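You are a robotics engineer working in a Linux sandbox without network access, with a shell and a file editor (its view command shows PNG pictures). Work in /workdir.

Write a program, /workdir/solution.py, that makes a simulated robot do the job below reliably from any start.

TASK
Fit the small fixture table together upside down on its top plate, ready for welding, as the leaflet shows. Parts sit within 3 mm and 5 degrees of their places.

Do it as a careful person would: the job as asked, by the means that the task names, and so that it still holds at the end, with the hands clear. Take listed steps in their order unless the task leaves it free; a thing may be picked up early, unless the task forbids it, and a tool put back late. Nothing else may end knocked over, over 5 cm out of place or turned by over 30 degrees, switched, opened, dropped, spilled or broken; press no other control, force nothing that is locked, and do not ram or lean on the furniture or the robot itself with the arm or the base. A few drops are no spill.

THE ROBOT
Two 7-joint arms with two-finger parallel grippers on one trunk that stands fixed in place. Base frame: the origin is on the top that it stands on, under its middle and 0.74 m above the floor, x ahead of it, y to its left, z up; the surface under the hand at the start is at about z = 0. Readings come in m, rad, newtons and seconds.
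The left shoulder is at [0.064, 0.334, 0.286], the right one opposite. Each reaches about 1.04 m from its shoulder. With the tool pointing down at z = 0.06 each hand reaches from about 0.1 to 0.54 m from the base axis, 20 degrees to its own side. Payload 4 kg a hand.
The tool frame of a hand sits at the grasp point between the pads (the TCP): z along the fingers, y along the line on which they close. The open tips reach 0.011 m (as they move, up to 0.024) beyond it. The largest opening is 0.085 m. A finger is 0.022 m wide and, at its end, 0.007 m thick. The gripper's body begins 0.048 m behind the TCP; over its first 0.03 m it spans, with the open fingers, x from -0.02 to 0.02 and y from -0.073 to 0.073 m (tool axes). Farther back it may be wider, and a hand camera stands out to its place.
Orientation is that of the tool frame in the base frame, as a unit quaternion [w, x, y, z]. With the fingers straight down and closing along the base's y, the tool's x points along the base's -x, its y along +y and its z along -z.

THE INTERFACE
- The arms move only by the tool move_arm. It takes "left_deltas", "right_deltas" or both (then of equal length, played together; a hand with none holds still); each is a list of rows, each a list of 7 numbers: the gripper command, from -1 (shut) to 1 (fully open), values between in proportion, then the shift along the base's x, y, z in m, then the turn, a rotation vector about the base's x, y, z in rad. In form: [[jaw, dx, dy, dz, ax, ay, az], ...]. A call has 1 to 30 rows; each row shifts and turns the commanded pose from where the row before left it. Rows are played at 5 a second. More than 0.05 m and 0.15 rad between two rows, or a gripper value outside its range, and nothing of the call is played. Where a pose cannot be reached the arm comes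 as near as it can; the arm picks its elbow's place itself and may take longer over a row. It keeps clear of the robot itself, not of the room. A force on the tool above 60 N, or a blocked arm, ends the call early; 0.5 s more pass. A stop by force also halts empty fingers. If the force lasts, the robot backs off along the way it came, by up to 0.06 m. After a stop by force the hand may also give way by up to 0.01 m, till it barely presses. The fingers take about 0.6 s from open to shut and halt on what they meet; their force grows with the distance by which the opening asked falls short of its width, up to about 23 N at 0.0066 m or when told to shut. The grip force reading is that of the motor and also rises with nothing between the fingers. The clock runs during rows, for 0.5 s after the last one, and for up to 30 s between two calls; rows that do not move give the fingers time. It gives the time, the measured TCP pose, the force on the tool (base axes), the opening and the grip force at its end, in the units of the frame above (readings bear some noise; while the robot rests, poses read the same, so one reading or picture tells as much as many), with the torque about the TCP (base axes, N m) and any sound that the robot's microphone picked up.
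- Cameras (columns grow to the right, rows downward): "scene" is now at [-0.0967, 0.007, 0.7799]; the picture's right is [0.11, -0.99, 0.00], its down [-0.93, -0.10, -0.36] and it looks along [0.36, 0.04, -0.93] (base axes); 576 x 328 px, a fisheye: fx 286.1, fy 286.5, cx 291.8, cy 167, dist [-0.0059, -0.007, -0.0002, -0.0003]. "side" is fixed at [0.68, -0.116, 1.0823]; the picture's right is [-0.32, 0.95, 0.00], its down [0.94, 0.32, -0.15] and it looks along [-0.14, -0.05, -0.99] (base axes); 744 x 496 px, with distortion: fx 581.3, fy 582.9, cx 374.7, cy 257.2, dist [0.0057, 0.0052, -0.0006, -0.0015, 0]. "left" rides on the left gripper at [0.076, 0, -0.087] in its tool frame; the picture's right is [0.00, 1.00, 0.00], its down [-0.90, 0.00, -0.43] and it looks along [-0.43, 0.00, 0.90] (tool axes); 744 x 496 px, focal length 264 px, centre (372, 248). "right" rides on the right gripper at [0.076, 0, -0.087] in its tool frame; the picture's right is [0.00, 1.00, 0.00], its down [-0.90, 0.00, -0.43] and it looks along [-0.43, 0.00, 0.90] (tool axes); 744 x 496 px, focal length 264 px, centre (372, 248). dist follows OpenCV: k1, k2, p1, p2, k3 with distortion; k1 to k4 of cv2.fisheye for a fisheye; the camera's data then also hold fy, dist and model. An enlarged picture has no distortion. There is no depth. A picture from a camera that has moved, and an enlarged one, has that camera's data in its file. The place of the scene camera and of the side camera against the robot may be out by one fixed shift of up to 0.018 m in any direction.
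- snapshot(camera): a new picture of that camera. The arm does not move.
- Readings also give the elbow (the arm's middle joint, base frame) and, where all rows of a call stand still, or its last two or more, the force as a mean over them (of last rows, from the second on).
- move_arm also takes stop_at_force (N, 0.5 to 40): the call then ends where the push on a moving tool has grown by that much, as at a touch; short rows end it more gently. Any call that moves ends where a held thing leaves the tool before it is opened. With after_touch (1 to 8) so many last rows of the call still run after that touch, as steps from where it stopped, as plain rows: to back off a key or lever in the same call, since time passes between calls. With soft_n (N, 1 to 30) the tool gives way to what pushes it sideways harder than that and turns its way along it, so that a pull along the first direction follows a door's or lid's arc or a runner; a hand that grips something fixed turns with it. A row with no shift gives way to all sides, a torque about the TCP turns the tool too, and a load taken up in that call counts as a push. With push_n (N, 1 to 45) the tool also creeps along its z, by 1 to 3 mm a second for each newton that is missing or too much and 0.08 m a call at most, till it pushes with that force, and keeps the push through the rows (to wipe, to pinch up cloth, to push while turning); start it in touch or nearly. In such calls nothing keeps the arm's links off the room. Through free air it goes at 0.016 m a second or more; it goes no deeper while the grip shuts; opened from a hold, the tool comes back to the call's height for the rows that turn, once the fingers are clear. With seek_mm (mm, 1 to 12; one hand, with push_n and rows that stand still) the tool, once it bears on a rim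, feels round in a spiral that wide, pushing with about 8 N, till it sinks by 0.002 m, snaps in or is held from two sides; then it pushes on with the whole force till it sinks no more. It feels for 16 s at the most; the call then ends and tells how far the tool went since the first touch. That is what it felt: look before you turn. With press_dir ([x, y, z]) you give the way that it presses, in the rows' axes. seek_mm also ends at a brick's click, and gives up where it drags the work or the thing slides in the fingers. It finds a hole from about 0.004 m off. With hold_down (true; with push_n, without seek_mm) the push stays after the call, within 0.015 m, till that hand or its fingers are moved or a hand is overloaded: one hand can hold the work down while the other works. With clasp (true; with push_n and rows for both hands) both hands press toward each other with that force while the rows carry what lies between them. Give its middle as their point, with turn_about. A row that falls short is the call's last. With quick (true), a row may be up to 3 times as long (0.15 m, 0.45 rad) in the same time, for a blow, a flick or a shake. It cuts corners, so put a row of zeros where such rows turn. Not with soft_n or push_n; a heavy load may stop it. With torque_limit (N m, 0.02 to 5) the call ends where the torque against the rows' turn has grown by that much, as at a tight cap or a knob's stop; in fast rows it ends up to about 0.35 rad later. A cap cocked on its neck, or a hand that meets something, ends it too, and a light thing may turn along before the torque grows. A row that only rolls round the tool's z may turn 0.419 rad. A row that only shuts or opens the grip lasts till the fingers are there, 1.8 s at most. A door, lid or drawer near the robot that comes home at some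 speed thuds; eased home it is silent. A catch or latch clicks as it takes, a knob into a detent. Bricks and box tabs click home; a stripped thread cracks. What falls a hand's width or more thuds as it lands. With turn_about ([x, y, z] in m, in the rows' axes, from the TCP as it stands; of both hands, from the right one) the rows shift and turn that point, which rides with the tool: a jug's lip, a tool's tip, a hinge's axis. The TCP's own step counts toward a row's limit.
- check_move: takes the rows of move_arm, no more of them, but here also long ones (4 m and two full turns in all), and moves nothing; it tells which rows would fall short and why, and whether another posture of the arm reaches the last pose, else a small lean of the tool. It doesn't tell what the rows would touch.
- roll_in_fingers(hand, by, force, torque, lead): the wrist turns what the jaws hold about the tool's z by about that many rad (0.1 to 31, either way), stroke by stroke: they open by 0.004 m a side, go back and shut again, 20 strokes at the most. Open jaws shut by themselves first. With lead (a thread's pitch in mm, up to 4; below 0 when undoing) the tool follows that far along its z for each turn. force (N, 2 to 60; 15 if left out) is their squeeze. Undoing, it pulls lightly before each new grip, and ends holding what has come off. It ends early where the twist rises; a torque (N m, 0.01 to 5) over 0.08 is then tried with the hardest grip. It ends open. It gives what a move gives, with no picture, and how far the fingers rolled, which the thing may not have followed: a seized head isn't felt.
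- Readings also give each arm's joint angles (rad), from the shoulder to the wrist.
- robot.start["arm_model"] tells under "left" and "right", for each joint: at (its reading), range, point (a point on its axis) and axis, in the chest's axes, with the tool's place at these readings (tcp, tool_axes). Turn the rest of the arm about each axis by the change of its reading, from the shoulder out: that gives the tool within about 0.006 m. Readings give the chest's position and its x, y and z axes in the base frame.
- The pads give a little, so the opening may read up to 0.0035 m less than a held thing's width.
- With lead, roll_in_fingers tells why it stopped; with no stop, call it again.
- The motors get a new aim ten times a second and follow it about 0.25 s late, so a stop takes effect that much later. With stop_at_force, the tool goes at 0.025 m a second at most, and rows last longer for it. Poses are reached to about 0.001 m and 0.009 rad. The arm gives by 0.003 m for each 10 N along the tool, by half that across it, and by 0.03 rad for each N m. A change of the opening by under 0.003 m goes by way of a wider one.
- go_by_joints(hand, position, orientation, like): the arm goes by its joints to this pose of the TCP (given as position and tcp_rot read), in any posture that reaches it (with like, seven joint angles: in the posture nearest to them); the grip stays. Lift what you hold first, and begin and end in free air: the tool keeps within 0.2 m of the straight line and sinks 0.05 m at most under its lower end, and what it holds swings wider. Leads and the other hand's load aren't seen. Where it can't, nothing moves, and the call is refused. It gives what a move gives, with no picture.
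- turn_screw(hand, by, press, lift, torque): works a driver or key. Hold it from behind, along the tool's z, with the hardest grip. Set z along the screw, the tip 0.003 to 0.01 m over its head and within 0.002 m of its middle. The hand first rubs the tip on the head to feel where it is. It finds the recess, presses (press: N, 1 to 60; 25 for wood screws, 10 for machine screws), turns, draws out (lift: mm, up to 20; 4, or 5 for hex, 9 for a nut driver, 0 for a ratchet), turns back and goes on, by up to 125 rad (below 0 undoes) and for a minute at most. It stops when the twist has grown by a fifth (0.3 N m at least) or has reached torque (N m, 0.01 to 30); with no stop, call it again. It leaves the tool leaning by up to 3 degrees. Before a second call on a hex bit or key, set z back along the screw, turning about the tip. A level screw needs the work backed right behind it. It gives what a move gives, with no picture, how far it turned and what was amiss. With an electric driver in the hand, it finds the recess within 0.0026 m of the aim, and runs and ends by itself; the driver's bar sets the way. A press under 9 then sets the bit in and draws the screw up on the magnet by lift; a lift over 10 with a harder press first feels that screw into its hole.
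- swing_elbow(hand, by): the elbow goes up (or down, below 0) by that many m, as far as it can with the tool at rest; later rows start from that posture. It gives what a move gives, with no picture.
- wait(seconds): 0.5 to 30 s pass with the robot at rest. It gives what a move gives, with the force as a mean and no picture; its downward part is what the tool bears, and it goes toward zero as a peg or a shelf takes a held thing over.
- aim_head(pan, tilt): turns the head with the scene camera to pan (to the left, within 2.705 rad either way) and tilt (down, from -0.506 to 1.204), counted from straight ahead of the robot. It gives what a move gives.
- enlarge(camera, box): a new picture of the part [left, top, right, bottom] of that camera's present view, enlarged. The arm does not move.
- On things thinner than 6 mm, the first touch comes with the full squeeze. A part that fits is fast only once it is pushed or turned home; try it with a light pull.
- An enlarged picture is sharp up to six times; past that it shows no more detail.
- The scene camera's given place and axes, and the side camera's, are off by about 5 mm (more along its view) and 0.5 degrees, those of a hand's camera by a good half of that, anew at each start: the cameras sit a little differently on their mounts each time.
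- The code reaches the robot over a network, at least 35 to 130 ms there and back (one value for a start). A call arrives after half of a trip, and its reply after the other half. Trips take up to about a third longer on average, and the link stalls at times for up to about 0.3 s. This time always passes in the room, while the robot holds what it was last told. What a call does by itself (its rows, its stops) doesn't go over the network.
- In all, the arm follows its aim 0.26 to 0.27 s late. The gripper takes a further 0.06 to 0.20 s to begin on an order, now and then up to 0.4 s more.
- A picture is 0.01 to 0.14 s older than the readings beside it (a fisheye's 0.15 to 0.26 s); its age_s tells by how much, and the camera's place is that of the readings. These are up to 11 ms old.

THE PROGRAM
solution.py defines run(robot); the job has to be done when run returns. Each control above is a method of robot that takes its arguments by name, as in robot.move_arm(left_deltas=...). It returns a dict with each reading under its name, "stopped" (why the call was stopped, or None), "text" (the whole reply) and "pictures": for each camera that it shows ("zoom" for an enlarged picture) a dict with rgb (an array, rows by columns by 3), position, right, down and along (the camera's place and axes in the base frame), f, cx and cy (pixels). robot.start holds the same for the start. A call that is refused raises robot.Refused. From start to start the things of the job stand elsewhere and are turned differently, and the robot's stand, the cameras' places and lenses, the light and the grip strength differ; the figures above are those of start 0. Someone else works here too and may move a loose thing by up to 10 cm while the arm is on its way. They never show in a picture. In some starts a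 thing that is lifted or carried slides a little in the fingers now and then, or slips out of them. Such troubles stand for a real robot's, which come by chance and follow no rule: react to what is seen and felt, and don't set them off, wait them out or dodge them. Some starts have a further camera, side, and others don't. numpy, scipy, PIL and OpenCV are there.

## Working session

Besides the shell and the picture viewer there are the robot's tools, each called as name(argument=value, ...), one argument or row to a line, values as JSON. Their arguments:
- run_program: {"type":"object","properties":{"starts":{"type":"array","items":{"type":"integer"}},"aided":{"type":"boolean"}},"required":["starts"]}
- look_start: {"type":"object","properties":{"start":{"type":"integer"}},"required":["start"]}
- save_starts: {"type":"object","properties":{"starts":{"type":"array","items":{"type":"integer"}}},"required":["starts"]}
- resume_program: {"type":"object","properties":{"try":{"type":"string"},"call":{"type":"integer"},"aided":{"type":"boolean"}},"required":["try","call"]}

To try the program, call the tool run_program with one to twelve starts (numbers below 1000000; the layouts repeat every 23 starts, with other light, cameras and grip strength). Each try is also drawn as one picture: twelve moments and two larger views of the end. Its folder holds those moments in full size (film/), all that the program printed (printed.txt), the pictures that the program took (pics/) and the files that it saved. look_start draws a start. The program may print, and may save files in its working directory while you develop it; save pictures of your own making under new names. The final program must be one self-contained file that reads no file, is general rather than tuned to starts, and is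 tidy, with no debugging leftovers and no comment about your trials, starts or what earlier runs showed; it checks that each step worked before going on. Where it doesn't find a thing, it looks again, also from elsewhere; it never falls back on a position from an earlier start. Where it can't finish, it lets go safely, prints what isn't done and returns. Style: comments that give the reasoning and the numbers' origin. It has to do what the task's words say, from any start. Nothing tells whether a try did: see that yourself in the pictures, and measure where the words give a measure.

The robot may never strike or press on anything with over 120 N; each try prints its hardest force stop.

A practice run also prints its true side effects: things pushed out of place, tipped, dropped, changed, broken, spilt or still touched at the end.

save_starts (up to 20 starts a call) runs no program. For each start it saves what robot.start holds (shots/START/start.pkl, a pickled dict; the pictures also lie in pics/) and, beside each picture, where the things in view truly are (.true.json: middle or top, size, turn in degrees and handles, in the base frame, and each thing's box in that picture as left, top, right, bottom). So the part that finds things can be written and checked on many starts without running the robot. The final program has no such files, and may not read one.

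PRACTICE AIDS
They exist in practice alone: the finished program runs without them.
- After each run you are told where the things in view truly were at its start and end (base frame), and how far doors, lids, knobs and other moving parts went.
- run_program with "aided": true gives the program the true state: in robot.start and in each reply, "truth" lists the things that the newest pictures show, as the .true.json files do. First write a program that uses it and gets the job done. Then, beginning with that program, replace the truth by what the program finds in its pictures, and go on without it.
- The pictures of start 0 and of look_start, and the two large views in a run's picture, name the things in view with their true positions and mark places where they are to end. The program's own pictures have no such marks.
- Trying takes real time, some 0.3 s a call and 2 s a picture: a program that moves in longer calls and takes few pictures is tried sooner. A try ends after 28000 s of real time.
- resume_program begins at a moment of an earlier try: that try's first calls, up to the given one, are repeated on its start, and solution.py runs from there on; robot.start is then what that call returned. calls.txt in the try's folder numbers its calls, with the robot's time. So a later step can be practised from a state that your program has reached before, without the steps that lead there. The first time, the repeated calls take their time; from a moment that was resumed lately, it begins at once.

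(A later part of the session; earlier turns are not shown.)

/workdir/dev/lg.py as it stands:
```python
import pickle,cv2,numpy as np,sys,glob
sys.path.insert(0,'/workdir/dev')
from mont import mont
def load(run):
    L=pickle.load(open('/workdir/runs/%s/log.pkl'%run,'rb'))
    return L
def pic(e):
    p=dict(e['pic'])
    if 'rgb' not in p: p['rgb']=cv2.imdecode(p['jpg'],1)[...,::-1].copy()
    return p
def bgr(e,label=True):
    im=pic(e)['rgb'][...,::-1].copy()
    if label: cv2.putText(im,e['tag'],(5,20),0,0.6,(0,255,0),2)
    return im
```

```bash
cd /workdir; cat dev/s/40_job.py
```

```text
# ---------------------------------------------------------------- the job

# The leaflet's steps 2 to 6: each part's place in the plate's axes. Seated ribs have their tabs
# 4 mm deep in the 5 mm plate; the frames stand on it, between the inner and the outer short rib.
PLACES = ([(LONG, level((0, s * y, 0.0185), 0)) for y in LONG_AT for s in (-1, 1)]
          + [(SHORT, level((s * x, 0, 0.0185), np.pi / 2)) for x in SHORT_AT for s in (-1, 1)]
          + [(FRAME, level((s * np.mean(SHORT_AT), 0, 0.06), np.pi / 2)) for s in (-1, 1)])
STANDS = {LONG: 0.024, SHORT: 0.024, FRAME: 0.0575}     # height of the middle, in a rack or on the bench
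ENTRY = {LONG: 0.004, SHORT: 0.036, FRAME: 0.036}       # how far above its seat a part first meets others
# The TCP in the part's axes: deep enough that a slide leaves a grip. On ribs it is 8 mm toward the
# camera, whose weight then rests on the part's middle.
GRIP = {LONG: (0.008, 0, 0.013), SHORT: (0.008, 0, 0.013), FRAME: (0, 0, 0.0455)}
WIDE = {LONG: 0.021, SHORT: 0.021, FRAME: 0.051}        # opening to come down over a part
LOOSE = {LONG: 0.008, SHORT: 0.008, FRAME: 0.035}       # opening that only keeps it from toppling
CARRY = {LONG: 0.18, SHORT: 0.18, FRAME: 0.255}         # TCP height that clears a frame (0.12) after a slide
TRAVEL = 0.17                                           # the same for the empty hand
SLACK = 0.035                                           # how much lower a part may hang after a slide

# How far a pose may be off in a fit (shifts, then turns, in the thing's own axes).
ON_BENCH = (0.02, 0.02, 1e-4, 1e-4, 1e-4, 0.1)
STANDING = {LONG: (0.01, 0.01, 3e-4, 0.05, 0.002, 0.05), SHORT: (0.01, 0.01, 3e-4, 0.05, 0.002, 0.05),
            FRAME: (0.01, 0.01, 3e-4, 0.003, 0.002, 0.05)}
ANYHOW = (0.01, 0.01, 0.01, 0.3, 0.1, 0.1)
GOOD = 0.6                                              # share of edges that must match


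class GiveUp(Exception):
    """The job cannot go on."""


class Dropped(Exception):
    """The part has left the fingers."""


def leaflet_in(view, known):
    """The leaflet, a tent of 0.42 x 0.193 x 0.265 m, laid over the largest pale patch of the picture."""
    pale = np.uint8((view.mask['steel'] > 0.5) & (view.rgb.min(2) > 0.9 * 133))
    for thing in known:
        cv2.fillConvexPoly(pale, cv2.convexHull(np.int32(view.project(thing.pose(thing.shape.skin)))), 0)
    pale = cv2.morphologyEx(cv2.morphologyEx(pale, cv2.MORPH_OPEN, np.ones((3, 3))), cv2.MORPH_CLOSE, np.ones((9, 9)))
    patch = max(cv2.findContours(pale, cv2.RETR_EXTERNAL, cv2.CHAIN_APPROX_NONE)[0], key=cv2.contourArea)
    patch = np.float32(cv2.convexHull(patch))
    corners = [(x, y, z) for x in (-0.21, 0.21) for y, z in ((-0.0965, 0), (0, 0.265), (0.0965, 0))]

    def mismatch(x):
        hull = cv2.convexHull(np.float32(view.project(level((x[0], x[1], 0), x[2])(corners))))
        hull = np.clip(hull, 0, np.float32(pale.shape[::-1]))
        common = cv2.intersectConvexConvex(cv2.convexHull(hull), patch)[0]
        return -common / (cv2.contourArea(hull) + cv2.contourArea(patch) - common)

    ray = view.camera.R @ np.r_[(patch.mean((0, 1)) - view.centre) / view.f, 1]
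    middle = view.camera.p + ray * (0.1 - view.camera.p[2]) / ray[2]
    seeds = [np.r_[middle[:2], yaw] for yaw in np.arange(6) * np.pi / 6]
    best = min((minimize(mismatch, x, method='Nelder-Mead', options={
        'initial_simplex': np.vstack([x, x + np.diag([0.03, 0.03, 0.2])])}) for x in seeds), key=lambda r: r.fun)
    return Thing(LEAFLET, level((*best.x[:2], 0), best.x[2])), -best.fun


class Job:
    def __init__(self, robot):
        self.robot, self.arm, self.plate = robot, None, None
        self.loose, self.fitted, self.fixed = [], [], []    # parts to fit, parts fitted, racks and leaflet
        self.slots, self.ground = [], []                    # where ribs stood; views that show the free bench
        self.held = self.in_hand = None                     # the part in the fingers; its pose in tool axes

    def things(self, but=None):
        return [thing for thing in [self.plate, *self.loose, *self.fitted, *self.fixed] if thing is not but]

    # -- finding things

    def head_view(self, pan=0.0, tilt=1.1):
        """The middle of the fisheye's picture, enlarged to be rid of its distortion."""
        self.robot.aim_head(pan=pan, tilt=tilt)
        return View(self.robot.enlarge(camera='scene', box=[132, 7, 452, 327])['pictures']['zoom'])

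    def find_plate(self, view, around, radius, give=ON_BENCH):
        best, found = GOOD - 0.15, None
        for pose in view.bars(PLATE, 0.005, around, radius, 4):
            plate = Thing(PLATE, pose + -0.0025 * UP)
            match = np.mean(fit(plate, [view], self.fitted, give, 0.01))
            if match > best:
                best, found = match, plate
        return found

    def survey(self):
        """Finds the plate with the head, then measures it, and the hand's camera on it, from close by."""
        arms = [Arm(self.robot, side) for side in ('left', 'right')]
        for arm in arms:
            arm.move([arm.within_reach(arm.pose + 0.08 * UP)])      # a move by joints may sink 0.05 m
            arm.park()
        for pan, tilt in ((0, 1.1), (0.5, 1.0), (-0.5, 1.0), (0, 0.8)):
            head = self.head_view(pan, tilt)
            self.plate = self.find_plate(head, 0.45 * heading(pan), 0.45, (0.02, 0.02, 0.02, 0.02, 0.02, 0.1))
            if self.plate:
                break
        else:
            raise GiveUp('the plate was not found')
        rough = self.plate.pose
        arm = self.arm = min(arms, key=lambda arm: np.linalg.norm(arm.shoulder - rough.p))
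        arm.by_joints(arm.elbow_up(Pose(at_height(rough.p, 0.33), down(arm.azimuth(rough.p), 0.3))))
        for _ in range(3):
            views = self.calibrate()
            if views:
                break
        else:
            raise GiveUp('the plate could not be measured')
        # The head's own error is taken out by making it agree about the plate.
        if rough.R[:, 0] @ self.plate.pose.R[:, 0] < 0:
            rough = rough @ level((0, 0, 0), np.pi)
        head.camera = self.plate.pose @ rough.inverse() @ head.camera
        self.ground = views + [head]
        for shape in (FRAME, LONG, SHORT):
            self.add_standing(shape, views[:2], self.plate.pose.p, 0.48)
        leaflet, match = leaflet_in(head, self.things())
        if match > 0.6:
            self.fixed.append(leaflet)

    def calibrate(self):
        """Views of the plate from several sides and heights tell its pose and the camera's mount apart."""
        arm, views = self.arm, []
        yaw = self.across()
        way = np.sign(wrap(arm.azimuth(self.plate.pose.p) - yaw))
        for quarters, lean, distance in ((0, 0.3, 0.42), (1, 0.3, 0.42), (1.6, 0.2, 0.24), (0.8, 0.1, 0.2), (0, 0.2, 0.24)):
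            arm.travel(arm.facing(self.plate.pose.p, yaw + way * quarters * np.pi / 2, lean, distance), 0)
            views.append(arm.view())
            if len(views) == 1:
                self.plate = self.find_plate(views[0], self.plate.pose.p, 0.15) or self.plate
                self.plate.pose = level(at_height(self.plate.pose.p, 0.0025), bearing(self.plate.pose.R[:, 0]))
        fit(self.plate, views, [], ON_BENCH, 0.01, calibrate=True)
        if min(fit(self.plate, views, [], ON_BENCH, 0.003, calibrate=True)) < 0.75:
            return None
        error = views[0].given.inverse() @ views[0].camera
        arm.correction = np.r_[error.p, rotvec(error.R)]
        return views

    def across(self):
        """The hand's yaw that lays the plate's length across the picture with the least twist."""
        azimuth = self.arm.azimuth(self.plate.pose.p)
        return azimuth + wrap(2 * (bearing(self.plate.pose.R[:, 1]) - azimuth)) / 2

    def measure(self, part, views, give, reach=0.006):
        """Fits a part that is roughly known; gives the worse of the two shares of matching edges."""
        others = self.things(but=part)
        fit(part, views, others, give, reach)
        slide(part, views, others, 0.025)
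        return min(fit(part, views, others, give, 0.003))

    def missing(self, shape):
        return sum(s is shape for s, _ in PLACES) - sum(part.shape is shape for part in self.loose + self.fitted)

    def add_standing(self, shape, views, around, radius):
        """Adds parts of that shape that stand upright in the views and are not known yet."""
        for view in views:
            for pose in view.bars(shape, 0.1 if shape is FRAME else 0.026, around, radius, 12) if self.missing(shape) else ():
                part = Thing(shape, Pose(at_height(pose.p, STANDS[shape]), pose.R))
                if not self.missing(shape) or any(in_line(part.pose, other.pose, 0.02) for other in self.loose + self.fitted):
                    continue
                if self.measure(part, views, STANDING[shape]) > GOOD:
                    self.loose.append(part)
                    if shape is not FRAME and not any(in_line(part.pose, slot.pose, 0.02) for slot in self.slots):
                        slot = level(part.pose.p, bearing(part.pose.R[:, 0]))
                        self.slots.append(Thing(shape, slot))
                        self.fixed.append(Thing(COMBS[shape], slot))

    def search(self, shape):
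        """Looks for a part of that shape from all round the plate, higher than the leaflet."""
        arm = self.arm
        for radius, angle in [(0, 0)] + [(0.25, k * np.pi / 3) for k in range(6)]:
            target = self.plate.pose(radius * heading(angle))
            pose = arm.facing(target, arm.azimuth(target), 0.3, 0.45)
            if arm.reaches(pose) and pose.p[2] > 0.3:
                arm.travel(pose, 0.32)
                self.add_standing(shape, [arm.view()], target, 0.3)
                if not self.missing(shape):
                    return

    def track_plate(self, view, hand=()):
        """Measures the plate anew; it is loose, and what is fitted moves with it."""
        before = self.plate.pose
        for attempt in range(2):
            match = np.mean(fit(self.plate, [view], [*self.loose, *self.fitted, *hand], ON_BENCH))
            if match > GOOD or attempt:
                break
            found = self.find_plate(view, before.p, 0.15)
            if found:
                flip = found.pose.R[:, 0] @ before.R[:, 0] < 0
                self.plate.pose = found.pose @ level((0, 0, 0), flip * np.pi)
        if match <= GOOD:
            self.plate.pose = before
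        for part in self.fitted:
            part.pose = self.plate.pose @ before.inverse() @ part.pose
        return match > GOOD

    def overview(self):
        """From over the plate's middle all its parts are seen aslant, and all above the fingers."""
        arm = self.arm
        R = down(self.across(), 0.15)
        arm.travel(arm.within_reach(Pose(at_height(self.plate.pose.p, 0.3) - R @ CAMERA.p, R)), TRAVEL)
        return arm.view()

    # -- planning

    def room(self, tool, width, but=None, things=None):
        """The least gap between the hand at that pose and the things around."""
        points = tool(gripper_skin(width))
        return min(thing.distance(points).min() for thing in things or self.things(but) if thing is not but)

    def plan_grip(self, part, goal):
        """The grip (tool in the part's axes) for taking the part to the goal, the part's pose
        while so gripped, and the goal turned end for end where that suits the arm.

        A lean in the part's plane keeps the pads flat on it and brings near and far places within
        reach; a far rib may also be tipped within its rack's play of 9 degrees.
        """
        arm, shape, options = self.arm, part.shape, []
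        tips = [0] if shape is FRAME or not self.in_rack(part) else np.arange(-0.15, 0.151, 0.01)
        for flip, lean, tip in itertools.product((0, np.pi), np.arange(-0.4, 0.41, 0.05), tips):
            grip = Pose(GRIP[shape], down(0, lean))
            pose = part.pose @ level((0, 0, 0), flip)
            if len(tips) > 1:       # it tips about the comb's top edge, 9 mm below its middle
                pose = level(pose((0, 0, -0.009)), bearing(pose.R[:, 0])) @ Pose(R=turn((tip, 0, 0))) @ Pose(0.009 * UP)
            take = pose @ grip
            if not (arm.reaches(take) and arm.reaches(take + 0.02 * pose.R[:, 2])):
                continue
            for end in (goal, goal @ level((0, 0, 0), np.pi)):
                put = end @ grip
                twists = np.abs([arm.twist(take), arm.twist(put), arm.twist(Pose(put.p, take.R))])
                if arm.reaches(put) and arm.reaches(put + 0.04 * UP):
                    cost = (2 * abs(lean) + 10 * abs(tip) + 20 * max(0, abs(tip) - 0.12)
                            + 0.1 * twists.sum() + 5 * max(0, twists.max() - TWIST))
                    options.append((cost, grip, pose, end))
        options.sort(key=lambda option: option[0])
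        ranked = []
        for cost, grip, pose, end in options[:40]:
            gap = min(self.room(at @ grip, WIDE[shape], part, self.loose + self.fitted + self.fixed) for at in (pose, end))
            ranked.append((cost + 300 * max(0, 0.004 - gap), grip, pose, end))
            if gap > 0.004:
                break
        return min(ranked, key=lambda option: option[0])[1:] if ranked else None

    def in_rack(self, part):
        return part.pose.R[2, 2] > 0.98 and abs(part.pose.R[2, 0]) < 0.02 and any(
            in_line(part.pose, slot.pose, 0.006) for slot in self.slots)

    def working_room(self):
        """Points that the hand will fill when it takes or fits the ribs that are left."""
        tools = [self.plate.pose @ place @ Pose(GRIP[shape], down(0)) for shape, place in PLACES[len(self.fitted):] if shape is not FRAME]
        tools += [part.pose @ Pose(GRIP[part.shape], down(0)) for part in self.loose if part.shape is not FRAME]
        skin = gripper_skin(WIDE[LONG])
        skin = skin[skin[:, 0] < 0.03]      # the camera can be turned to either side
        return np.vstack([tool(np.vstack([skin, skin - (0.016, 0, 0)])) for tool in tools]) if tools else np.zeros((1, 3))

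    def on_free_bench(self, points):
        """Which of the points lie over bare wood in some view of the bench."""
        points = points * (1, 1, 0)
        return np.any([view.shows(points) & (view.read(view.wood.view(np.uint8), view.project(points)) > 0.5)
                       for view in self.ground], axis=0)

    def free_spot(self, frame, keep_out):
        """The nearest pose on the bench where the frame is in nobody's way."""
        spots = []
        for x, y, yaw in itertools.product(np.arange(-0.3, 0.31, 0.01), np.arange(-0.3, 0.31, 0.01), np.arange(-3, 3) * np.pi / 6):
            spots.append((np.hypot(x, y) + 0.03 * abs(yaw), x, y, yaw))
        feet = np.array([(s * 0.074 + a, b, 0) for s in (-1, 1) for a in (-0.025, 0, 0.025) for b in (-0.03, 0, 0.03)])
        base = bearing(self.plate.pose.R[:, 0])
        base += wrap(2 * (bearing(frame.pose.R[:, 0]) - base)) // (np.pi / 3) * np.pi / 6 + np.pi / 12 * 0
        for _, x, y, yaw in sorted(spots):
            spot = Thing(FRAME, level(at_height(frame.pose.p + (x, y, 0), STANDS[FRAME]), base + yaw))
            under = spot.pose(feet) * (1, 1, 0)
            if (spot.distance(keep_out).min() > 0.014 and (self.on_free_bench(under) | (frame.distance(under + 0.1 * UP) < 0.01)).all()
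                    and all(thing.distance(spot.pose(FRAME.skin)).min() > 0.02 for thing in self.things(frame))
                    and self.plan_grip(frame, spot.pose)):
                return spot.pose
        raise GiveUp('there is no room to set a leg frame aside')

    def clear_the_way(self):
        """Sets aside a standing frame that the hand would hit while it handles the ribs."""
        for _ in range(6):
            keep_out = self.working_room()
            frame = next((part for part in self.loose if part.shape is FRAME and part.distance(keep_out).min() < 0.006), None)
            if frame is None:
                return
            try:
                spot = self.pick(frame, self.free_spot(frame, keep_out))
                if spot:
                    self.set_down(spot)
            except Dropped:
                self.find_again()

    # -- handling

    def check_hold(self):
        if self.arm.opening < self.held.shape.half[1]:      # half the part's thickness
            raise Dropped

    def pick(self, part, goal):
        """Measures an upright part from above and lifts it; gives the goal as it is to be reached."""
        arm, shape = self.arm, part.shape
        for _ in range(3):
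            plan = self.plan_grip(part, goal)
            if plan is None:
                raise GiveUp(f'a {shape.name} is out of reach')
            arm.jaw = OPEN
            before = part.pose
            arm.travel(arm.facing(part.pose((0, 0, shape.half[2])), bearing(plan[1].R[:, 0]), 0.2, 0.27), TRAVEL)
            view = arm.view()
            give = STANDING[shape] if abs(part.pose.p[2] - STANDS[shape]) < 0.002 else ANYHOW
            if self.measure(part, [view], give) < GOOD:
                self.loose.remove(part)
                self.add_standing(shape, [view], before.p, 0.15)
                return None
            if np.linalg.norm(part.pose.p - before.p) < 0.01:
                break
        grip, pose, goal = self.plan_grip(part, goal)
        take, out = pose @ grip, pose.R[:, 2]
        arm.jaw = jaw_for(WIDE[shape])
        arm.travel(arm.within_reach(take + 0.045 * out), take.p[2] + 0.06)
        if arm.feel(take, 8):
            arm.travel(take + 0.1 * UP, 0)
            return None
        arm.grip(SHUT)
        # The pads centre and square the part; only the errors in its plane stay in the grip.
        slip = take.inverse() @ arm.pose
        self.in_hand = (grip @ Pose(slip.p * (1, 0, 1), turn(rotvec(slip.R) * (0, 1, 0)))).inverse()
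        self.loose.remove(part)
        self.held = part
        self.check_hold()
        arm.move([arm.within_reach(take + 0.022 * out)], step=0.008)     # gently out of the comb
        self.check_hold()
        return goal

    def carry(self, goal, height, via=None):
        self.arm.travel(Pose(at_height(goal.p, height), goal.R), height, via)
        self.check_hold()

    def let_go(self):
        """Opens, and rises in the part's plane till the fingers are above it."""
        arm, part = self.arm, self.held
        part.pose, self.held = arm.pose @ self.in_hand, None
        arm.grip(jaw_for(WIDE[part.shape] - 0.005))
        arm.move([arm.within_reach(arm.aim + 0.05 * UP)], step=0.02)
        return part

    def set_down(self, spot):
        """Stands the held part on the bench or in a rack."""
        arm, part = self.arm, self.held
        tool = spot @ self.in_hand.inverse()
        path = np.vstack([Pose(p, R)(part.shape.skin) for p in np.linspace(part.pose.p, spot.p, 8) for R in (part.pose.R, spot.R)])
        tops = [thing.pose(thing.shape.skin)[:, 2].max() for thing in self.things() if thing.distance(path).min() < 0.015]
        self.carry(tool, tool.p[2] + max([0, *tops]) + SLACK)
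        arm.move([tool + SLACK * UP])
        arm.feel(tool + -0.004 * UP)
        self.check_hold()
        self.loose.append(self.let_go())
        part.pose = spot

    def seat(self, place):
        """Lowers the held part into its place on the plate; tells whether it went home."""
        arm, shape = self.arm, self.held.shape
        for attempt in range(4):
            for height in (CARRY[shape], CARRY[shape] + 0.06):
                tool = self.plate.pose @ place @ self.in_hand.inverse()
                middle = tool.p + 0.04 * unit(place.p @ self.plate.pose.R.T) if shape is FRAME else self.plate.pose.p
                turning = abs(wrap(yaw_of(tool.R) - yaw_of(arm.aim.R))) > 0.3
                self.carry(tool, height, middle if turning else None)
                if self.track_plate(arm.view(), [Thing(shape, arm.pose @ self.in_hand)]):
                    break
            tool = self.plate.pose @ place @ self.in_hand.inverse()
            gate = tool + (ENTRY[shape] + 0.003) * UP
            arm.move([gate + SLACK * UP])
            self.check_hold()
            if not arm.feel(gate):
                arm.own_up()
                if self.work_home(tool, SEARCH if attempt else SEARCH[:4]):
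                    return True
            self.check_hold()
            self.grip_anew(place)
        return False

    def work_home(self, tool, search):
        """Down to the first touch, then sliding about with a light push till the part sinks."""
        arm = self.arm

        def beside(offset, z):
            return Pose(at_height(tool.p + turn(yaw_of(tool.R) * UP) @ np.r_[offset, 0] / 1000, z), tool.R)

        def home(offset):
            arm.move([beside(offset, arm.aim.p[2] - 0.001), beside(offset, tool.p[2] - 0.003)], step=0.005, stop_at_force=5)
            self.check_hold()
            return arm.pose.p[2] < tool.p[2] + 0.0012       # a tab on the plate is 4 mm higher

        if home((0, 0)):
            return True
        for offset in search:
            before = arm.pose.p[2]
            arm.move([beside(offset, arm.aim.p[2])], step=0.0007, push_n=4, press_dir=[0, 0, -1])
            self.check_hold()
            if arm.pose.p[2] < tool.p[2] + 0.0012 or (arm.pose.p[2] < before - 0.001 and home(offset)):
                return True
        return False

    def grip_anew(self, place):
        """After a slide in the fingers the hand's height says nothing about the part's. So the part is
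        stood beside its place, where it rests level at a known height, and gripped afresh there."""
        arm, shape = self.arm, self.held.shape
        inward = -np.sign((place.R.T @ place.p)[1])
        rest = self.plate.pose @ place @ Pose((0 if shape is LONG else 0.01, 0.01 * inward, ENTRY[shape]))
        grip = Pose(GRIP[shape], self.in_hand.R.T)
        tool = rest @ self.in_hand.inverse()
        clear = arm.pose.p[2] + ENTRY[shape] + 0.012
        arm.move([Pose(at_height(arm.aim.p, clear), tool.R), Pose(at_height(tool.p, clear), tool.R)], step=0.012)
        self.check_hold()
        arm.feel(tool + -0.004 * UP)
        self.check_hold()
        arm.grip(jaw_for(LOOSE[shape]))
        arm.move([tool], step=0.005)
        arm.grip(SHUT)
        self.check_hold()
        self.in_hand = self.in_hand + self.in_hand.R[2] * 0 + arm.pose.R.T @ ((tool.p[2] - arm.pose.p[2]) * UP)

    def sits(self, part, place, view):
        """Whether the part is seen at its place: the job allows 3 mm and 5 degrees; less is asked here."""
        want = self.plate.pose @ place
        part.pose = want
        match = fit(part, [view], self.things(part), (0.002, 0.002, 0.004, 0.03, 0.03, 0.01), 0.003)
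        off = want.inverse() @ part.pose
        return match[0] > 0.5 and np.linalg.norm(off.p) < 0.0025 and np.linalg.norm(rotvec(off.R)) < np.radians(4)

    def find_again(self):
        shape, around = self.held.shape, self.arm.pose.p
        self.held = None
        self.arm.travel(self.arm.aim + 0.05 * UP, 0)
        self.arm.jaw = OPEN
        self.arm.travel(self.arm.facing(at_height(around, 0.03), yaw_of(self.arm.aim.R), 0.2, 0.3), TRAVEL)
        self.add_standing(shape, [self.arm.view()], around, 0.15)
        if self.missing(shape):
            raise GiveUp('fallen')

    def fit_part(self, shape, place):
        for _ in range(8):
            self.clear_the_way()
            if not any(part.shape is shape for part in self.loose):
                self.search(shape)
            parts = [part for part in self.loose if part.shape is shape]
            if not parts:
                raise GiveUp(f'a {shape.name} was not found')
            part = min(parts, key=lambda part: np.linalg.norm(part.pose.p - self.plate.pose.p))
            try:
                goal = self.pick(part, self.plate.pose @ place)
                if goal is None:
                    continue
                turned = self.plate.pose.inverse() @ goal
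                if not self.seat(turned):
                    raise GiveUp('not seated')
                self.let_go()
            except Dropped:
                self.find_again()
                continue
            self.arm.jaw = OPEN
            view = self.overview()
            self.fitted.append(part)
            self.track_plate(view)
            self.sits(part, place, view)
            part.pose = self.plate.pose @ place
            return
        raise GiveUp(f'a {shape.name} could not be fitted')


SEARCH = [(x, y) for k, x in enumerate((0, 1.3, -1.3, 2.6, -2.6)) for y in (1.5, 0, -1.5, 0)] 
LEAFLET = Shape('leaflet', 'steel', [(-0.21, 0.21, -0.0965 * (1 - k / 8), 0.0965 * (1 - k / 8), 0.033 * k, 0.033 * (k + 1))
                                     for k in range(8)])
COMBS = {shape: Shape('rack', 'steel', [(s * x - 0.007, s * x + 0.007, *sorted((t * 0.003, t * 0.0225)), -0.024, -0.006)
                                        for s in (-1, 1) for t in (-1, 1)]) for shape, x in ((LONG, 0.0885), (SHORT, 0.074))}


def run(robot):
    job = Job(robot)
    try:
        job.survey()
        for shape, place in PLACES:
            job.fit_part(shape, place)
    except GiveUp as reason:
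        print(f'Not done: {reason}; {len(job.fitted)} of {len(PLACES)} parts are fitted.')
```

```bash
cd /workdir; cat dev/s/90_dev.py; cat dev/tv.py; ls dev/a2; ls runs/016_start28; ls /workdir/pics | head
```

```text
# ================= development recorder (never part of the final file) =================
import pickle, sys, traceback, functools, time as _time
np.set_printoptions(precision=1, suppress=True, linewidth=200)
_out = open('trace.txt', 'w')
_S = dict(t=0, depth=0, truth=[], n=0, pics=[], hist=[], stack=[], job=None, r=None)
_SH = {'long rib': LONG, 'short rib': SHORT, 'red leg frame': FRAME}
def _log(*a): print('%6.1f #%d' % (_S['t'], _S['n']), ' ' * _S['depth'], *a, file=_out, flush=True)
def _vs(th):
    c = [t for t in _S['truth'] if _SH.get(t['name'], PLATE if 'plate' in t['name'] else LEAFLET if 'leaf' in t['name'] else None) is th.shape]
    if not c: return 'no truth'
    t = min(c, key=lambda t: np.linalg.norm(t['centre'] - th.pose.p)); y = np.radians(t['yaw'])
    d = turn(-y * UP) @ (th.pose.p - t['centre']) * 1e3
    return 'vs truth %s yaw %.1f tilt %.1f/%s' % (d, np.degrees(wrap(2 * (bearing(th.pose.R[:, 0]) - y)) / 2), np.degrees(np.arccos(min(1, th.pose.R[2, 2]))), t['tilt'])
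def _f(v):
    if isinstance(v, Thing): return '%s@%s' % (v.shape.name, _f(v.pose))
    if isinstance(v, Shape): return v.name
    if isinstance(v, Pose): return '(%.4f %.4f %.4f y%.1f t%.0f)' % (*v.p, np.degrees(bearing(v.R[:, 0])), np.degrees(np.arccos(np.clip(v.R[2, 2], -1, 1))))
    if isinstance(v, (float, np.floating)): return '%.2f' % v
    if isinstance(v, tuple) and len(v) < 5: return ' '.join(map(_f, v))
    if isinstance(v, (bool, np.bool_, int)) or v is None: return str(v)
    return '.'
class _Robot:
    def __init__(s, robot): s._r = robot; s.start = robot.start; s.Refused = robot.Refused; _S['truth'] = robot.start.get('truth') or []
    def __getattr__(s, name):
        def call(**kw):
            r = getattr(s._r, name)(**kw); _S['n'] += 1; _S['t'] = r.get('time', _S['t']); _S['truth'] = r.get('truth') or _S['truth']
            job = _S['job']; read = {k: v for k, v in r.items() if k not in ('pictures', 'arm_model')}
            if 'left_position' in r: _S['r'] = read
            _S['hist'].append((name, list(_S['stack']), read))
            if name in ('snapshot', 'enlarge'):
                p = dict(r['pictures'][kw['camera'] if name == 'snapshot' else 'zoom'])
                p['jpg'] = cv2.imencode('.jpg', p.pop('rgb')[..., ::-1], [cv2.IMWRITE_JPEG_QUALITY, 96, cv2.IMWRITE_JPEG_SAMPLING_FACTOR, cv2.IMWRITE_JPEG_SAMPLING_FACTOR_444])[1]
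                st = dict(corr=job.arm.correction, things=[(t.shape.name, t.pose.p, t.pose.R) for t in job.things()]) if job and job.arm else {}
                _S['pics'].append(dict(tag='/'.join(_S['stack'][-2:]), n=_S['n'], cam=kw['camera'], pic=p, read=_S['r'], truth=r.get('truth'), **st))
                _log('picture', len(_S['pics']) - 1)
            elif name == 'move_arm' and job and job.arm:
                a = job.arm; h = a.side; p = np.array(r[h + '_position']); opts = {k: v for k, v in kw.items() if 'deltas' not in k and k != 'press_dir'}
                ex = [l for l in r['text'].split('\n') if 'short' in l or 'sound' in l or 'heard' in l or 'left the' in l]
                if opts or r['stopped'] or ex or np.linalg.norm(p - a.aim.p) > 0.006 and len(kw[h + '_deltas']) < 30:
                    _log('  move', list(opts), 'pos-aim', turn(-yaw_of(a.aim.R) * UP) @ (p - a.aim.p) * 1e3, 'z %.1f' % (p[2] * 1e3), 'F', turn(-yaw_of(a.aim.R) * UP) @ r[h + '_contact_force'], 'o %.1f' % (r[h + '_opening'] * 1e3), (r['stopped'] or '')[:30], [l[:90] for l in ex] or '')
            return r
        return call
def _trace(cls, name):
    fn = getattr(cls, name)
    @functools.wraps(fn)
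    def w(self, *a, **k):
        _S['job'] = self; quiet = name in ('measure', 'sits', 'track_plate', 'plan_grip', 'free_spot', 'find_plate')
        if not quiet: _log('>', name, *map(_f, a))
        _S['depth'] += 1; _S['stack'].append(name)
        try: r = fn(self, *a, **k)
        except Exception as e: _log('!', name, repr(e), [(t['centre'], t['yaw'], t['tilt']) for t in _S['truth'] if self.held and _SH.get(t['name']) is self.held.shape] if name in ('pick', 'seat', 'set_down') else ''); raise
        finally: _S['depth'] -= 1; _S['stack'].pop()
        if name in ('measure', 'sits'):
            if name == 'sits' or r > 0.4 or 'pick' in _S['stack'][-1:]: _log('<', name, _f(r), _f(a[0]), _vs(a[0]), _f(_S.get('match')))
        elif name == 'track_plate': _log('<', name, _f(r), _f(_S.get('match')), _f(self.plate), _vs(self.plate), self.plate.error[[0, 1, 5]] * 1e4)
        elif name == 'plan_grip':
            if 'free_spot' not in _S['stack']: _log('<', name, r and 'lean %.2f tip %.2f' % (np.arcsin(r[0].R[0, 2]), np.arcsin(r[1].R[2, 1])))
        elif name == 'survey': _log('<', name, [t.shape.name[:2] for t in self.loose], [_vs(t) for t in self.fixed if t.shape is LEAFLET], self.arm.correction * 1e3)
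        elif name in ('work_home', 'grip_anew', 'pick'): _log('<', name, _f(r), self.held and _vs(Thing(self.held.shape, self.arm.pose @ self.in_hand)))
        elif r is not None and name not in ('overview', 'let_go'): _log('<', name, _f(r))
        return r
    setattr(cls, name, w)
for _n in [n for n, f in vars(Job).items() if callable(f) and n[0] != '_' and n not in ('things', 'room', 'missing', 'check_hold', 'across', 'in_rack', 'on_free_bench', 'working_room', 'carry', 'clear_the_way')]: _trace(Job, _n)
_fit = fit
def fit(*a, **k):
    r = _fit(*a, **k); _S['match'] = tuple(map(float, r)); return r
_run = run
def run(robot):
    try: _run(_Robot(robot))
    except Exception: _log(traceback.format_exc()); print('CRASH', traceback.format_exc()[-300:])
    finally:
        _log('END'); pickle.dump(_S['pics'], open('log.pkl', 'wb')); pickle.dump(_S['hist'], open('hist.pkl', 'wb'))
import sys,time; sys.path.insert(0,'/workdir/dev')
from lg import *
for f in sorted(glob.glob('/workdir/dev/s/[0-8]*.py')): exec(compile(open(f).read(),f,'exec'))
np.set_printoptions(precision=2,suppress=True,linewidth=170)
SH={'long rib':LONG,'short rib':SHORT,'red leg frame':FRAME}
BY={'long rib':LONG,'short rib':SHORT,'leg frame':FRAME,'plate':PLATE,'leaflet':LEAFLET}
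def view(e,corr=None):
    if corr is None: corr=e.get('corr',np.zeros(6))
    return View(pic(e),np.zeros(6) if e['cam']=='scene' else corr,None if e['cam']=='scene' else e['read'][e['cam']+'_opening'])
def known(e): return [Thing(BY[n],Pose(p,R)) for n,p,R in e['things'] if n in BY]
def tthing(t):
    return Thing(SH.get(t['name'],PLATE),level(t['centre'] if t['name'] in SH else [*t['centre'][:2],0.0025],np.radians(t['yaw'])))
def draw(v,things,others=(),z=1):
    im=np.clip(v.rgb[...,::-1],0,255).astype('u1'); im[v.clear==0]=im[v.clear==0]//2+60
    im=cv2.resize(im,None,fx=z,fy=z,interpolation=cv2.INTER_CUBIC)
    for t in things:
        point,normal,rim,_=v.outline(t,[o for o in others if o is not t],t.shape in (LONG,SHORT)); pixel,found=v.seek(t,point,normal,rim,0); u=v.project(t.pose(point))
        ok=found&(np.abs(((u-pixel)*normal).sum(1))<1)
        for q,o in zip(u,ok): cv2.circle(im,tuple(np.int32(((q+.5)*z-.5)*16)),14,(0,255,0) if o else (255,0,255),-1,cv2.LINE_AA,4)
    return im
def diff(t,tt):
    d=tt.pose.inverse()@t.pose
    if d.R[0,0]<0: d=d@level((0,0,0),np.pi)
    return np.r_[d.p*1e3,np.degrees(rotvec(d.R))]
def calib(L):
    return next(e['corr'] for e in L if 'corr' in e and e['corr'].any())
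core.py
e1.py
e2.py
job.py
calls.txt
film
film.png
hist.pkl
log.pkl
pics
printed.txt
solution.py
trace.txt
```

View /workdir/start0/pics/000_side.png

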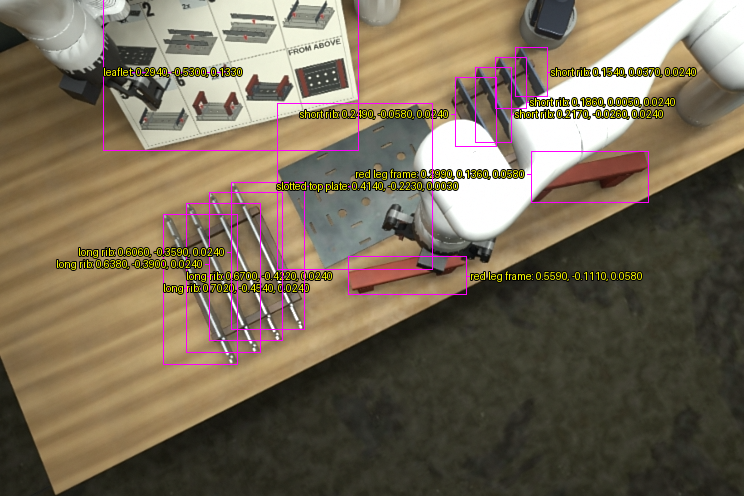

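```bash
cd /workdir; cat dev/lg.py; cat dev/mont.py; cut -c1-190 runs/016_start24/trace.txt | sed -n 1,150p
```

```text
import pickle,cv2,numpy as np,sys,glob
sys.path.insert(0,'/workdir/dev')
from mont import mont
def load(run):
    L=pickle.load(open('/workdir/runs/%s/log.pkl'%run,'rb'))
    return L
def pic(e):
    p=dict(e['pic'])
    if 'rgb' not in p: p['rgb']=cv2.imdecode(p['jpg'],1)[...,::-1].copy()
    return p
def bgr(e,label=True):
    im=pic(e)['rgb'][...,::-1].copy()
    if label: cv2.putText(im,e['tag'],(5,20),0,0.6,(0,255,0),2)
    return im
import cv2,sys,numpy as np
def mont(ims,nx,out,scale=1.0):
    ims=[cv2.imread(i) if isinstance(i,str) else i for i in ims]
    h=max(i.shape[0] for i in ims); w=max(i.shape[1] for i in ims)
    ims=[cv2.copyMakeBorder(i,0,h-i.shape[0],0,w-i.shape[1],0) for i in ims]
    while len(ims)%nx: ims.append(np.zeros_like(ims[0]))
    m=np.vstack([np.hstack(ims[i:i+nx]) for i in range(0,len(ims),nx)])
    if scale!=1: m=cv2.resize(m,None,fx=scale,fy=scale,interpolation=cv2.INTER_AREA)
    cv2.imwrite(out,m)
if __name__=='__main__': mont(sys.argv[3:],int(sys.argv[1]),'/tmp/a.png',float(sys.argv[2]))
   0.0 #0  > survey
  17.6 #4   > head_view 0 1.10
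  18.8 #6    picture 0
  18.8 #6   < head_view .
  18.8 #6   < find_plate plate@(0.4346 0.1480 0.0097 y-0.5 t1)
  22.1 #7   > calibrate
  24.5 #9    picture 1
  24.5 #9    < find_plate plate@(0.4460 0.1333 0.0026 y-0.4 t0)
  28.0 #11    picture 2
  30.4 #13    picture 3
  33.3 #15    picture 4
  36.0 #17    picture 5
  36.0 #17   < calibrate .
  36.0 #17   > add_standing leg frame . . 0.48
  36.0 #17    < measure 0.92 leg frame@(0.5445 0.3178 0.0575 y167.4 t0) vs truth [ 0.6 -0.7 -0.5] yaw 0.4 tilt 0.0/0 0.97 0.92
  36.0 #17   > add_standing long rib . . 0.48
  36.0 #17    < measure 0.70 long rib@(0.7275 0.1763 0.0236 y90.2 t1) vs truth [-1.3  0.5 -0.4] yaw 0.2 tilt 0.6/0 0.88 0.70
  36.0 #17    < measure 0.90 long rib@(0.8169 0.1771 0.0241 y90.4 t2) vs truth [-2.1 -0.1  0.1] yaw 0.4 tilt 1.7/0 0.92 0.90
  36.0 #17    < measure 0.58 long rib@(0.7723 0.1767 0.0238 y90.2 t1) vs truth [-1.7  0.3 -0.2] yaw 0.2 tilt 1.1/0 0.78 0.58
  36.0 #17    < measure 0.58 long rib@(0.7723 0.1767 0.0238 y90.2 t1) vs truth [-1.7  0.3 -0.2] yaw 0.2 tilt 1.1/0 0.78 0.58
  36.0 #17   > add_standing short rib . . 0.48
  36.0 #17    < measure 0.76 short rib@(0.1717 0.1335 0.0236 y90.3 t2) vs truth [ 1.5 -0.3 -0.4] yaw 0.3 tilt 1.7/0 0.84 0.76
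  36.0 #17    < measure 0.73 short rib@(0.0818 0.1330 0.0239 y90.3 t2) vs truth [ 2.  -0.2 -0.1] yaw 0.3 tilt 2.1/0 0.89 0.73
  36.0 #17    < measure 0.61 short rib@(0.1268 0.1331 0.0239 y90.3 t2) vs truth [ 1.9 -0.2 -0.1] yaw 0.3 tilt 1.6/0 0.85 0.61
  36.0 #17    < measure 0.74 short rib@(0.2167 0.1338 0.0238 y90.3 t2) vs truth [ 1.2 -0.3 -0.2] yaw 0.3 tilt 1.6/0 0.82 0.74
  36.0 #17  < survey ['le', 'lo', 'lo', 'sh', 'sh', 'sh', 'sh'] ['vs truth [  -6.1   26.4 -133. ] yaw -7.3 tilt 0.0/0'] [ 0.1  0.8  7.2  0.4 -3.8 -7.1]
  36.0 #17  > fit_part long rib (0.0000 -0.0565 0.0185 y0.0 t0)
  36.0 #17   > pick long rib@(0.7275 0.1763 0.0236 y90.2 t1) (0.4500 0.0783 0.0210 y0.3 t0)
  36.0 #17    < plan_grip lean -0.00 tip 0.00
  46.0 #19    picture 6
  46.0 #19    < measure 0.95 long rib@(0.7274 0.1750 0.0238 y90.3 t1) vs truth [ 0.   0.4 -0.2] yaw 0.3 tilt 0.6/0 1.00 0.95
  46.0 #19    < plan_grip lean -0.00 tip 0.00
  50.8 #21      move ['stop_at_force'] pos-aim [ 1.1 -0.3 -0.8] z 36.0 F [-0.1 -0.3 -0.1] o 21.4  
  53.0 #23   < pick (0.4500 0.0783 0.0210 y0.3 t0) vs truth [ 0.4 -0.2  0.2] yaw 0.3 tilt 0.1/0
  53.0 #23   > seat (0.0000 -0.0565 0.0185 y0.0 t0)
  58.8 #25    picture 7
  58.8 #25    < track_plate True 0.94 1.00 plate@(0.4495 0.1349 0.0024 y0.3 t0) vs truth [ 0.5  0.1 -0.6] yaw 0.3 tilt 0.0/0 [0.6 0.7 7.4]
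  62.5 #27      move ['stop_at_force'] pos-aim [-0.4 -0.4 -0.8] z 39.2 F [ 0.5 -0.  -2. ] o 3.9  
  62.5 #27    > work_home (0.4589 0.0785 0.0330 y0.3 t180) .
  63.9 #28       move ['stop_at_force'] pos-aim [ 0.6 -0.1  2.8] z 32.8 F [-1.3  0.4 -3.3] o 3.9 stopped in row 3 (left hand):  
  63.9 #28    < work_home True vs truth [ 0.5  0.3 -0.3] yaw 0.2 tilt 0.2/0
  63.9 #28   < seat True
  63.9 #28   > let_go
  66.8 #30   > overview
  70.4 #32    picture 8
  70.4 #32   < track_plate True 1.00 0.96 plate@(0.4499 0.1347 0.0025 y0.3 t0) vs truth [ 0.1  0.3 -0.5] yaw 0.3 tilt 0.0/0 [0.7 0.6 6.6]
  70.4 #32   < sits True long rib@(0.4505 0.0778 0.0208 y0.5 t0) vs truth [ 0.5 -0.2 -0.2] yaw 0.5 tilt 0.5/0 1.00 0.80
  70.4 #32  > fit_part long rib (0.0000 0.0565 0.0185 y0.0 t0)
  70.4 #32   > pick long rib@(0.8169 0.1771 0.0241 y90.4 t2) (0.4496 0.1912 0.0210 y0.3 t0)
  70.4 #32    < plan_grip lean -0.40 tip -0.12
  77.1 #34    picture 9
  77.1 #34    < measure 0.71 long rib@(0.8172 0.1751 0.0239 y90.3 t0) vs truth [-0.1  0.2 -0.1] yaw 0.3 tilt 0.3/0 0.96 0.71
  77.1 #34    < plan_grip lean -0.25 tip -0.13
  81.4 #36      move ['stop_at_force'] pos-aim [-0.1 -1.5 -0.1] z 36.6 F [ 0.6  0.4 -0.1] o 21.2  
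  83.8 #38   < pick (0.4496 0.1912 0.0210 y0.3 t0) vs truth [-0.2 -0.3 -0.3] yaw 0.2 tilt 7.1/7
  83.8 #38   > seat (0.0000 0.0565 0.0185 y0.0 t0)
  90.5 #40    picture 10
  90.5 #40    < track_plate True 0.95 0.90 plate@(0.4502 0.1352 0.0024 y0.2 t0) vs truth [-0.2 -0.2 -0.6] yaw 0.2 tilt 0.0/0 [1.  0.7 9.8]
  94.2 #42      move ['stop_at_force'] pos-aim [ 0.1 -0.4 -1.1] z 38.8 F [-0.2  0.3 -2.6] o 4.1  
  94.2 #42    > work_home (0.4578 0.1917 0.0329 y0.2 t166) .
  95.5 #43       move ['stop_at_force'] pos-aim [-0.1 -1.2  6.8] z 36.7 F [ 0.3 -0.3 -4. ] o 4.1 stopped in row 3 (left hand):  
  96.9 #44       move ['push_n'] pos-aim [-0.  -1.  -3.1] z 33.6 F [ 0.4 -3.   0.1] o 4.1  
  96.9 #44    < work_home True vs truth [-0.  -0.1 -0.4] yaw 0.3 tilt 0.3/0
  96.9 #44   < seat True
  96.9 #44   > let_go
  99.5 #46   > overview
 103.3 #48    picture 11
 103.3 #48   < track_plate True 1.00 0.95 plate@(0.4499 0.1349 0.0024 y0.3 t0) vs truth [ 0.1  0.1 -0.6] yaw 0.3 tilt 0.0/0 [0.7 0.6 6.8]
 103.3 #48   < sits True long rib@(0.4494 0.1919 0.0210 y0.3 t1) vs truth [0.6 0.1 0. ] yaw 0.3 tilt 0.7/0 1.00 0.68
 103.3 #48  > fit_part long rib (0.0000 -0.0920 0.0185 y0.0 t0)
 103.3 #48   > search long rib
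 106.6 #50    picture 12
 106.6 #50    > add_standing long rib . . 0.30
 106.6 #50     < measure 0.47 long rib@(0.2951 -0.1515 0.0240 y68.1 t2) vs truth [-154.9 -229.5    3. ] yaw 68.1 tilt 2.3/0 0.52 0.47
 110.7 #52    picture 13
 110.7 #52    > add_standing long rib . . 0.30
 110.7 #52     < measure 0.96 long rib@(0.7727 0.1754 0.0240 y90.3 t1) vs truth [-0.4  0.7 -0. ] yaw 0.3 tilt 1.2/0 1.00 0.96
 110.7 #52     < measure 0.85 long rib@(0.6789 0.1748 0.0241 y90.3 t10) vs truth [ 0.2 -3.1  0.1] yaw 0.3 tilt 9.7/0 0.97 0.85
 110.7 #52   > pick long rib@(0.6789 0.1748 0.0241 y90.3 t10) (0.4504 0.0429 0.0209 y0.3 t0)
 110.7 #52    < plan_grip lean -0.00 tip 0.00
 114.3 #54    picture 14
 114.3 #54    < measure 0.95 long rib@(0.6819 0.1751 0.0238 y90.3 t1) vs truth [-0.1 -0.1 -0.2] yaw 0.3 tilt 0.9/0 1.00 0.95
 114.3 #54    < plan_grip lean -0.00 tip 0.00
 118.5 #56      move ['stop_at_force'] pos-aim [-3.1 -1.4 -2.2] z 34.6 F [ 0.3 -0.4 -0.3] o 21.1  
 121.0 #58   < pick (0.4504 0.0429 0.0209 y0.3 t0) vs truth [ 0.5 -0.2 -0.3] yaw -0.4 tilt 0.1/0
 121.0 #58   > seat (0.0000 -0.0920 0.0185 y0.0 t0)
 126.6 #60    picture 15
 126.6 #60    < track_plate True 0.92 1.00 plate@(0.4495 0.1347 0.0024 y0.3 t0) vs truth [ 0.5  0.3 -0.6] yaw 0.3 tilt 0.0/0 [0.7 0.8 8. ]
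 130.1 #62      move ['stop_at_force'] pos-aim [ 0.2  2.4 -0.7] z 38.5 F [ 0.8 -0.4 -3.2] o 3.8  
 130.1 #62    > work_home (0.4548 0.0427 0.0322 y0.3 t180) .
 131.5 #63       move ['stop_at_force'] pos-aim [0.5 0.4 2.9] z 32.1 F [-1.5 -0.7 -1.5] o 3.8 stopped in row 3 (left hand):  
 131.5 #63    < work_home True vs truth [ 0.4  0.1 -0.1] yaw 0.2 tilt 0.1/0
 131.5 #63   < seat True
 131.5 #63   > let_go
 134.8 #65   > overview
 138.5 #67    picture 16
 138.5 #67   < track_plate True 1.00 0.94 plate@(0.4499 0.1349 0.0025 y0.3 t0) vs truth [ 0.1  0.1 -0.5] yaw 0.3 tilt 0.0/0 [ 0.7  0.8 10.3]
 138.5 #67   < sits True long rib@(0.4509 0.0425 0.0206 y0.5 t1) vs truth [ 0.9 -0.5 -0.4] yaw 0.5 tilt 1.0/0 1.00 0.84
 138.5 #67  > fit_part long rib (0.0000 0.0920 0.0185 y0.0 t0)
 138.5 #67   > pick long rib@(0.7727 0.1754 0.0240 y90.3 t1) (0.4495 0.2269 0.0210 y0.3 t0)
 138.5 #67    < plan_grip lean -0.15 tip -0.01
 144.6 #69    picture 17
 144.6 #69    < measure 0.63 long rib@(0.7722 0.1747 0.0240 y90.3 t0) vs truth [ 0.3  0.2 -0. ] yaw 0.3 tilt 0.1/0 0.89 0.63
 144.6 #69    < plan_grip lean -0.20 tip 0.00
 148.9 #71      move ['stop_at_force'] pos-aim [-2.   1.4 -0.7] z 36.3 F [ 0.4 -0.6  0.3] o 20.6  
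 151.4 #73   < pick (0.4495 0.2269 0.0210 y0.3 t0) vs truth [-0.1  0.6  0.4] yaw 0.1 tilt 0.5/1
 151.4 #73   > seat (0.0000 0.0920 0.0185 y0.0 t0)
 158.3 #75    picture 18
 158.3 #75    < track_plate True 0.81 0.91 plate@(0.4505 0.1353 0.0024 y0.3 t0) vs truth [-0.5 -0.3 -0.6] yaw 0.3 tilt 0.0/0 [ 1.   0.8 12.3]
 162.7 #77      move ['stop_at_force'] pos-aim [-0.9 -2.7 -0.2] z 41.3 F [-0.3 -0.2 -3.7] o 4.2  
 162.7 #77    > work_home (0.4558 0.2273 0.0345 y0.3 t168) .
 164.0 #78       move ['stop_at_force'] pos-aim [-0.4  0.9  7.1] z 38.6 F [ 0.   0.  -2.4] o 4.2 stopped in row 3 (left hand):  
 165.1 #79       move ['push_n'] pos-aim [-0.2 -0.9  0. ] z 38.6 F [-1.1 -1.9  3.8] o 4.2  
 166.3 #80       move ['push_n'] pos-aim [-0.3 -0.5 -1.7] z 36.9 F [-0.6  0.1 -2.9] o 4.2  
 167.6 #81       move ['stop_at_force'] pos-aim [-0.6 -0.8  3. ] z 34.5 F [ 0.3 -0.2 -2.2] o 4.2 stopped in row 2 (left hand):  
 167.6 #81    < work_home True vs truth [ 0.7 -0.6 -0.1] yaw 0.1 tilt 0.5/0
 167.6 #81   < seat True
 167.6 #81   > let_go
 170.1 #83   > overview
 173.7 #85    picture 19
 173.7 #85   < track_plate True 0.99 0.96 plate@(0.4501 0.1350 0.0025 y0.3 t0) vs truth [-0.1  0.  -0.5] yaw 0.3 tilt 0.0/0 [ 0.7  1.1 12.2]
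 173.7 #85   < sits True long rib@(0.4494 0.2267 0.0211 y0.3 t1) vs truth [0.6 0.3 0.1] yaw 0.3 tilt 1.4/0 1.00 0.75
 173.7 #85  > fit_part short rib (-0.1015 0.0000 0.0185 y90.0 t0)
 173.7 #85   > pick short rib@(0.2167 0.1338 0.0238 y90.3 t2) (0.3486 0.1344 0.0210 y90.3 t0)
 173.7 #85    < plan_grip lean -0.05 tip 0.00
 175.9 #87    picture 20
 175.9 #87    < measure 1.00 short rib@(0.2172 0.1344 0.0238 y90.3 t0) vs truth [ 0.6  0.2 -0.2] yaw 0.3 tilt 0.3/0 1.00 1.00
 175.9 #87    < plan_grip lean -0.05 tip 0.00
 181.1 #89      move ['stop_at_force'] pos-aim [-1.1  0.4 -1. ] z 35.8 F [-0.1  0.4 -0.2] o 20.8  
 183.6 #91   < pick (0.3486 0.1344 0.0210 y-89.7 t0) vs truth [ 0.5 -0.5  0.3] yaw 0.2 tilt 0.2/0
 183.6 #91   > seat (-0.1015 0.0000 0.0185 y-90.0 t0)
 186.2 #93    picture 21
 186.2 #93    < track_plate True 0.87 0.87 plate@(0.4496 0.1351 0.0026 y0.3 t0) vs truth [ 0.4 -0.1 -0.4] yaw 0.3 tilt 0.0/0 [0.9 0.6 7.3]
 190.4 #95      move ['stop_at_force'] pos-aim [ 0.8 -0.6 -1.8] z 70.4 F [-0.4  0.2 -2.9] o 4.1  
 190.4 #95    > work_home (0.3482 0.1277 0.0332 y-89.7 t177) .
 192.7 #96       move ['stop_at_force'] pos-aim [-2.7  0.5 12.7] z 42.9 F [-0.3 -0.4 -1.4] o 4.1 stopped in row 9 (left hand):  
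 194.4 #97       move ['push_n'] pos-aim [ 0.5 -0.3 -6.2] z 36.7 F [-1.8 -2.4 -0.9] o 4.1  
 195.8 #98       move ['stop_at_force'] pos-aim [ 0.4 -0.9  2.6] z 32.8 F [-0.1 -0.1 -2. ] o 4.1 stopped in row 3 (left hand):  
 195.8 #98    < work_home True vs truth [ 0.9 -0.3 -0.3] yaw 0.2 tilt 0.4/0
 195.8 #98   < seat True
 195.8 #98   > let_go
 198.0 #100   > overview
 200.4 #102    picture 22
 200.4 #102   < track_plate True 0.99 0.97 plate@(0.4499 0.1347 0.0026 y0.3 t0) vs truth [ 0.1  0.3 -0.4] yaw 0.3 tilt 0.0/0 [ 0.8  1.2 13. ]
 200.4 #102   < sits True short rib@(0.3483 0.1338 0.0202 y90.3 t1) vs truth [ 1.2 -0.7 -0.8] yaw 0.3 tilt 0.9/0 1.00 0.71
 200.4 #102  > fit_part short rib (0.1015 0.0000 0.0185 y90.0 t0)
 200.4 #102   > pick short rib@(0.1717 0.1335 0.0236 y90.3 t2) (0.5514 0.1352 0.0211 y90.3 t0)
 200.4 #102    < plan_grip lean -0.15 tip 0.00
 203.6 #104    picture 23
 203.6 #104    < measure 1.00 short rib@(0.1718 0.1350 0.0235 y90.3 t1) vs truth [-0.  -0.2 -0.5] yaw 0.3 tilt 0.6/0 1.00 1.00
```

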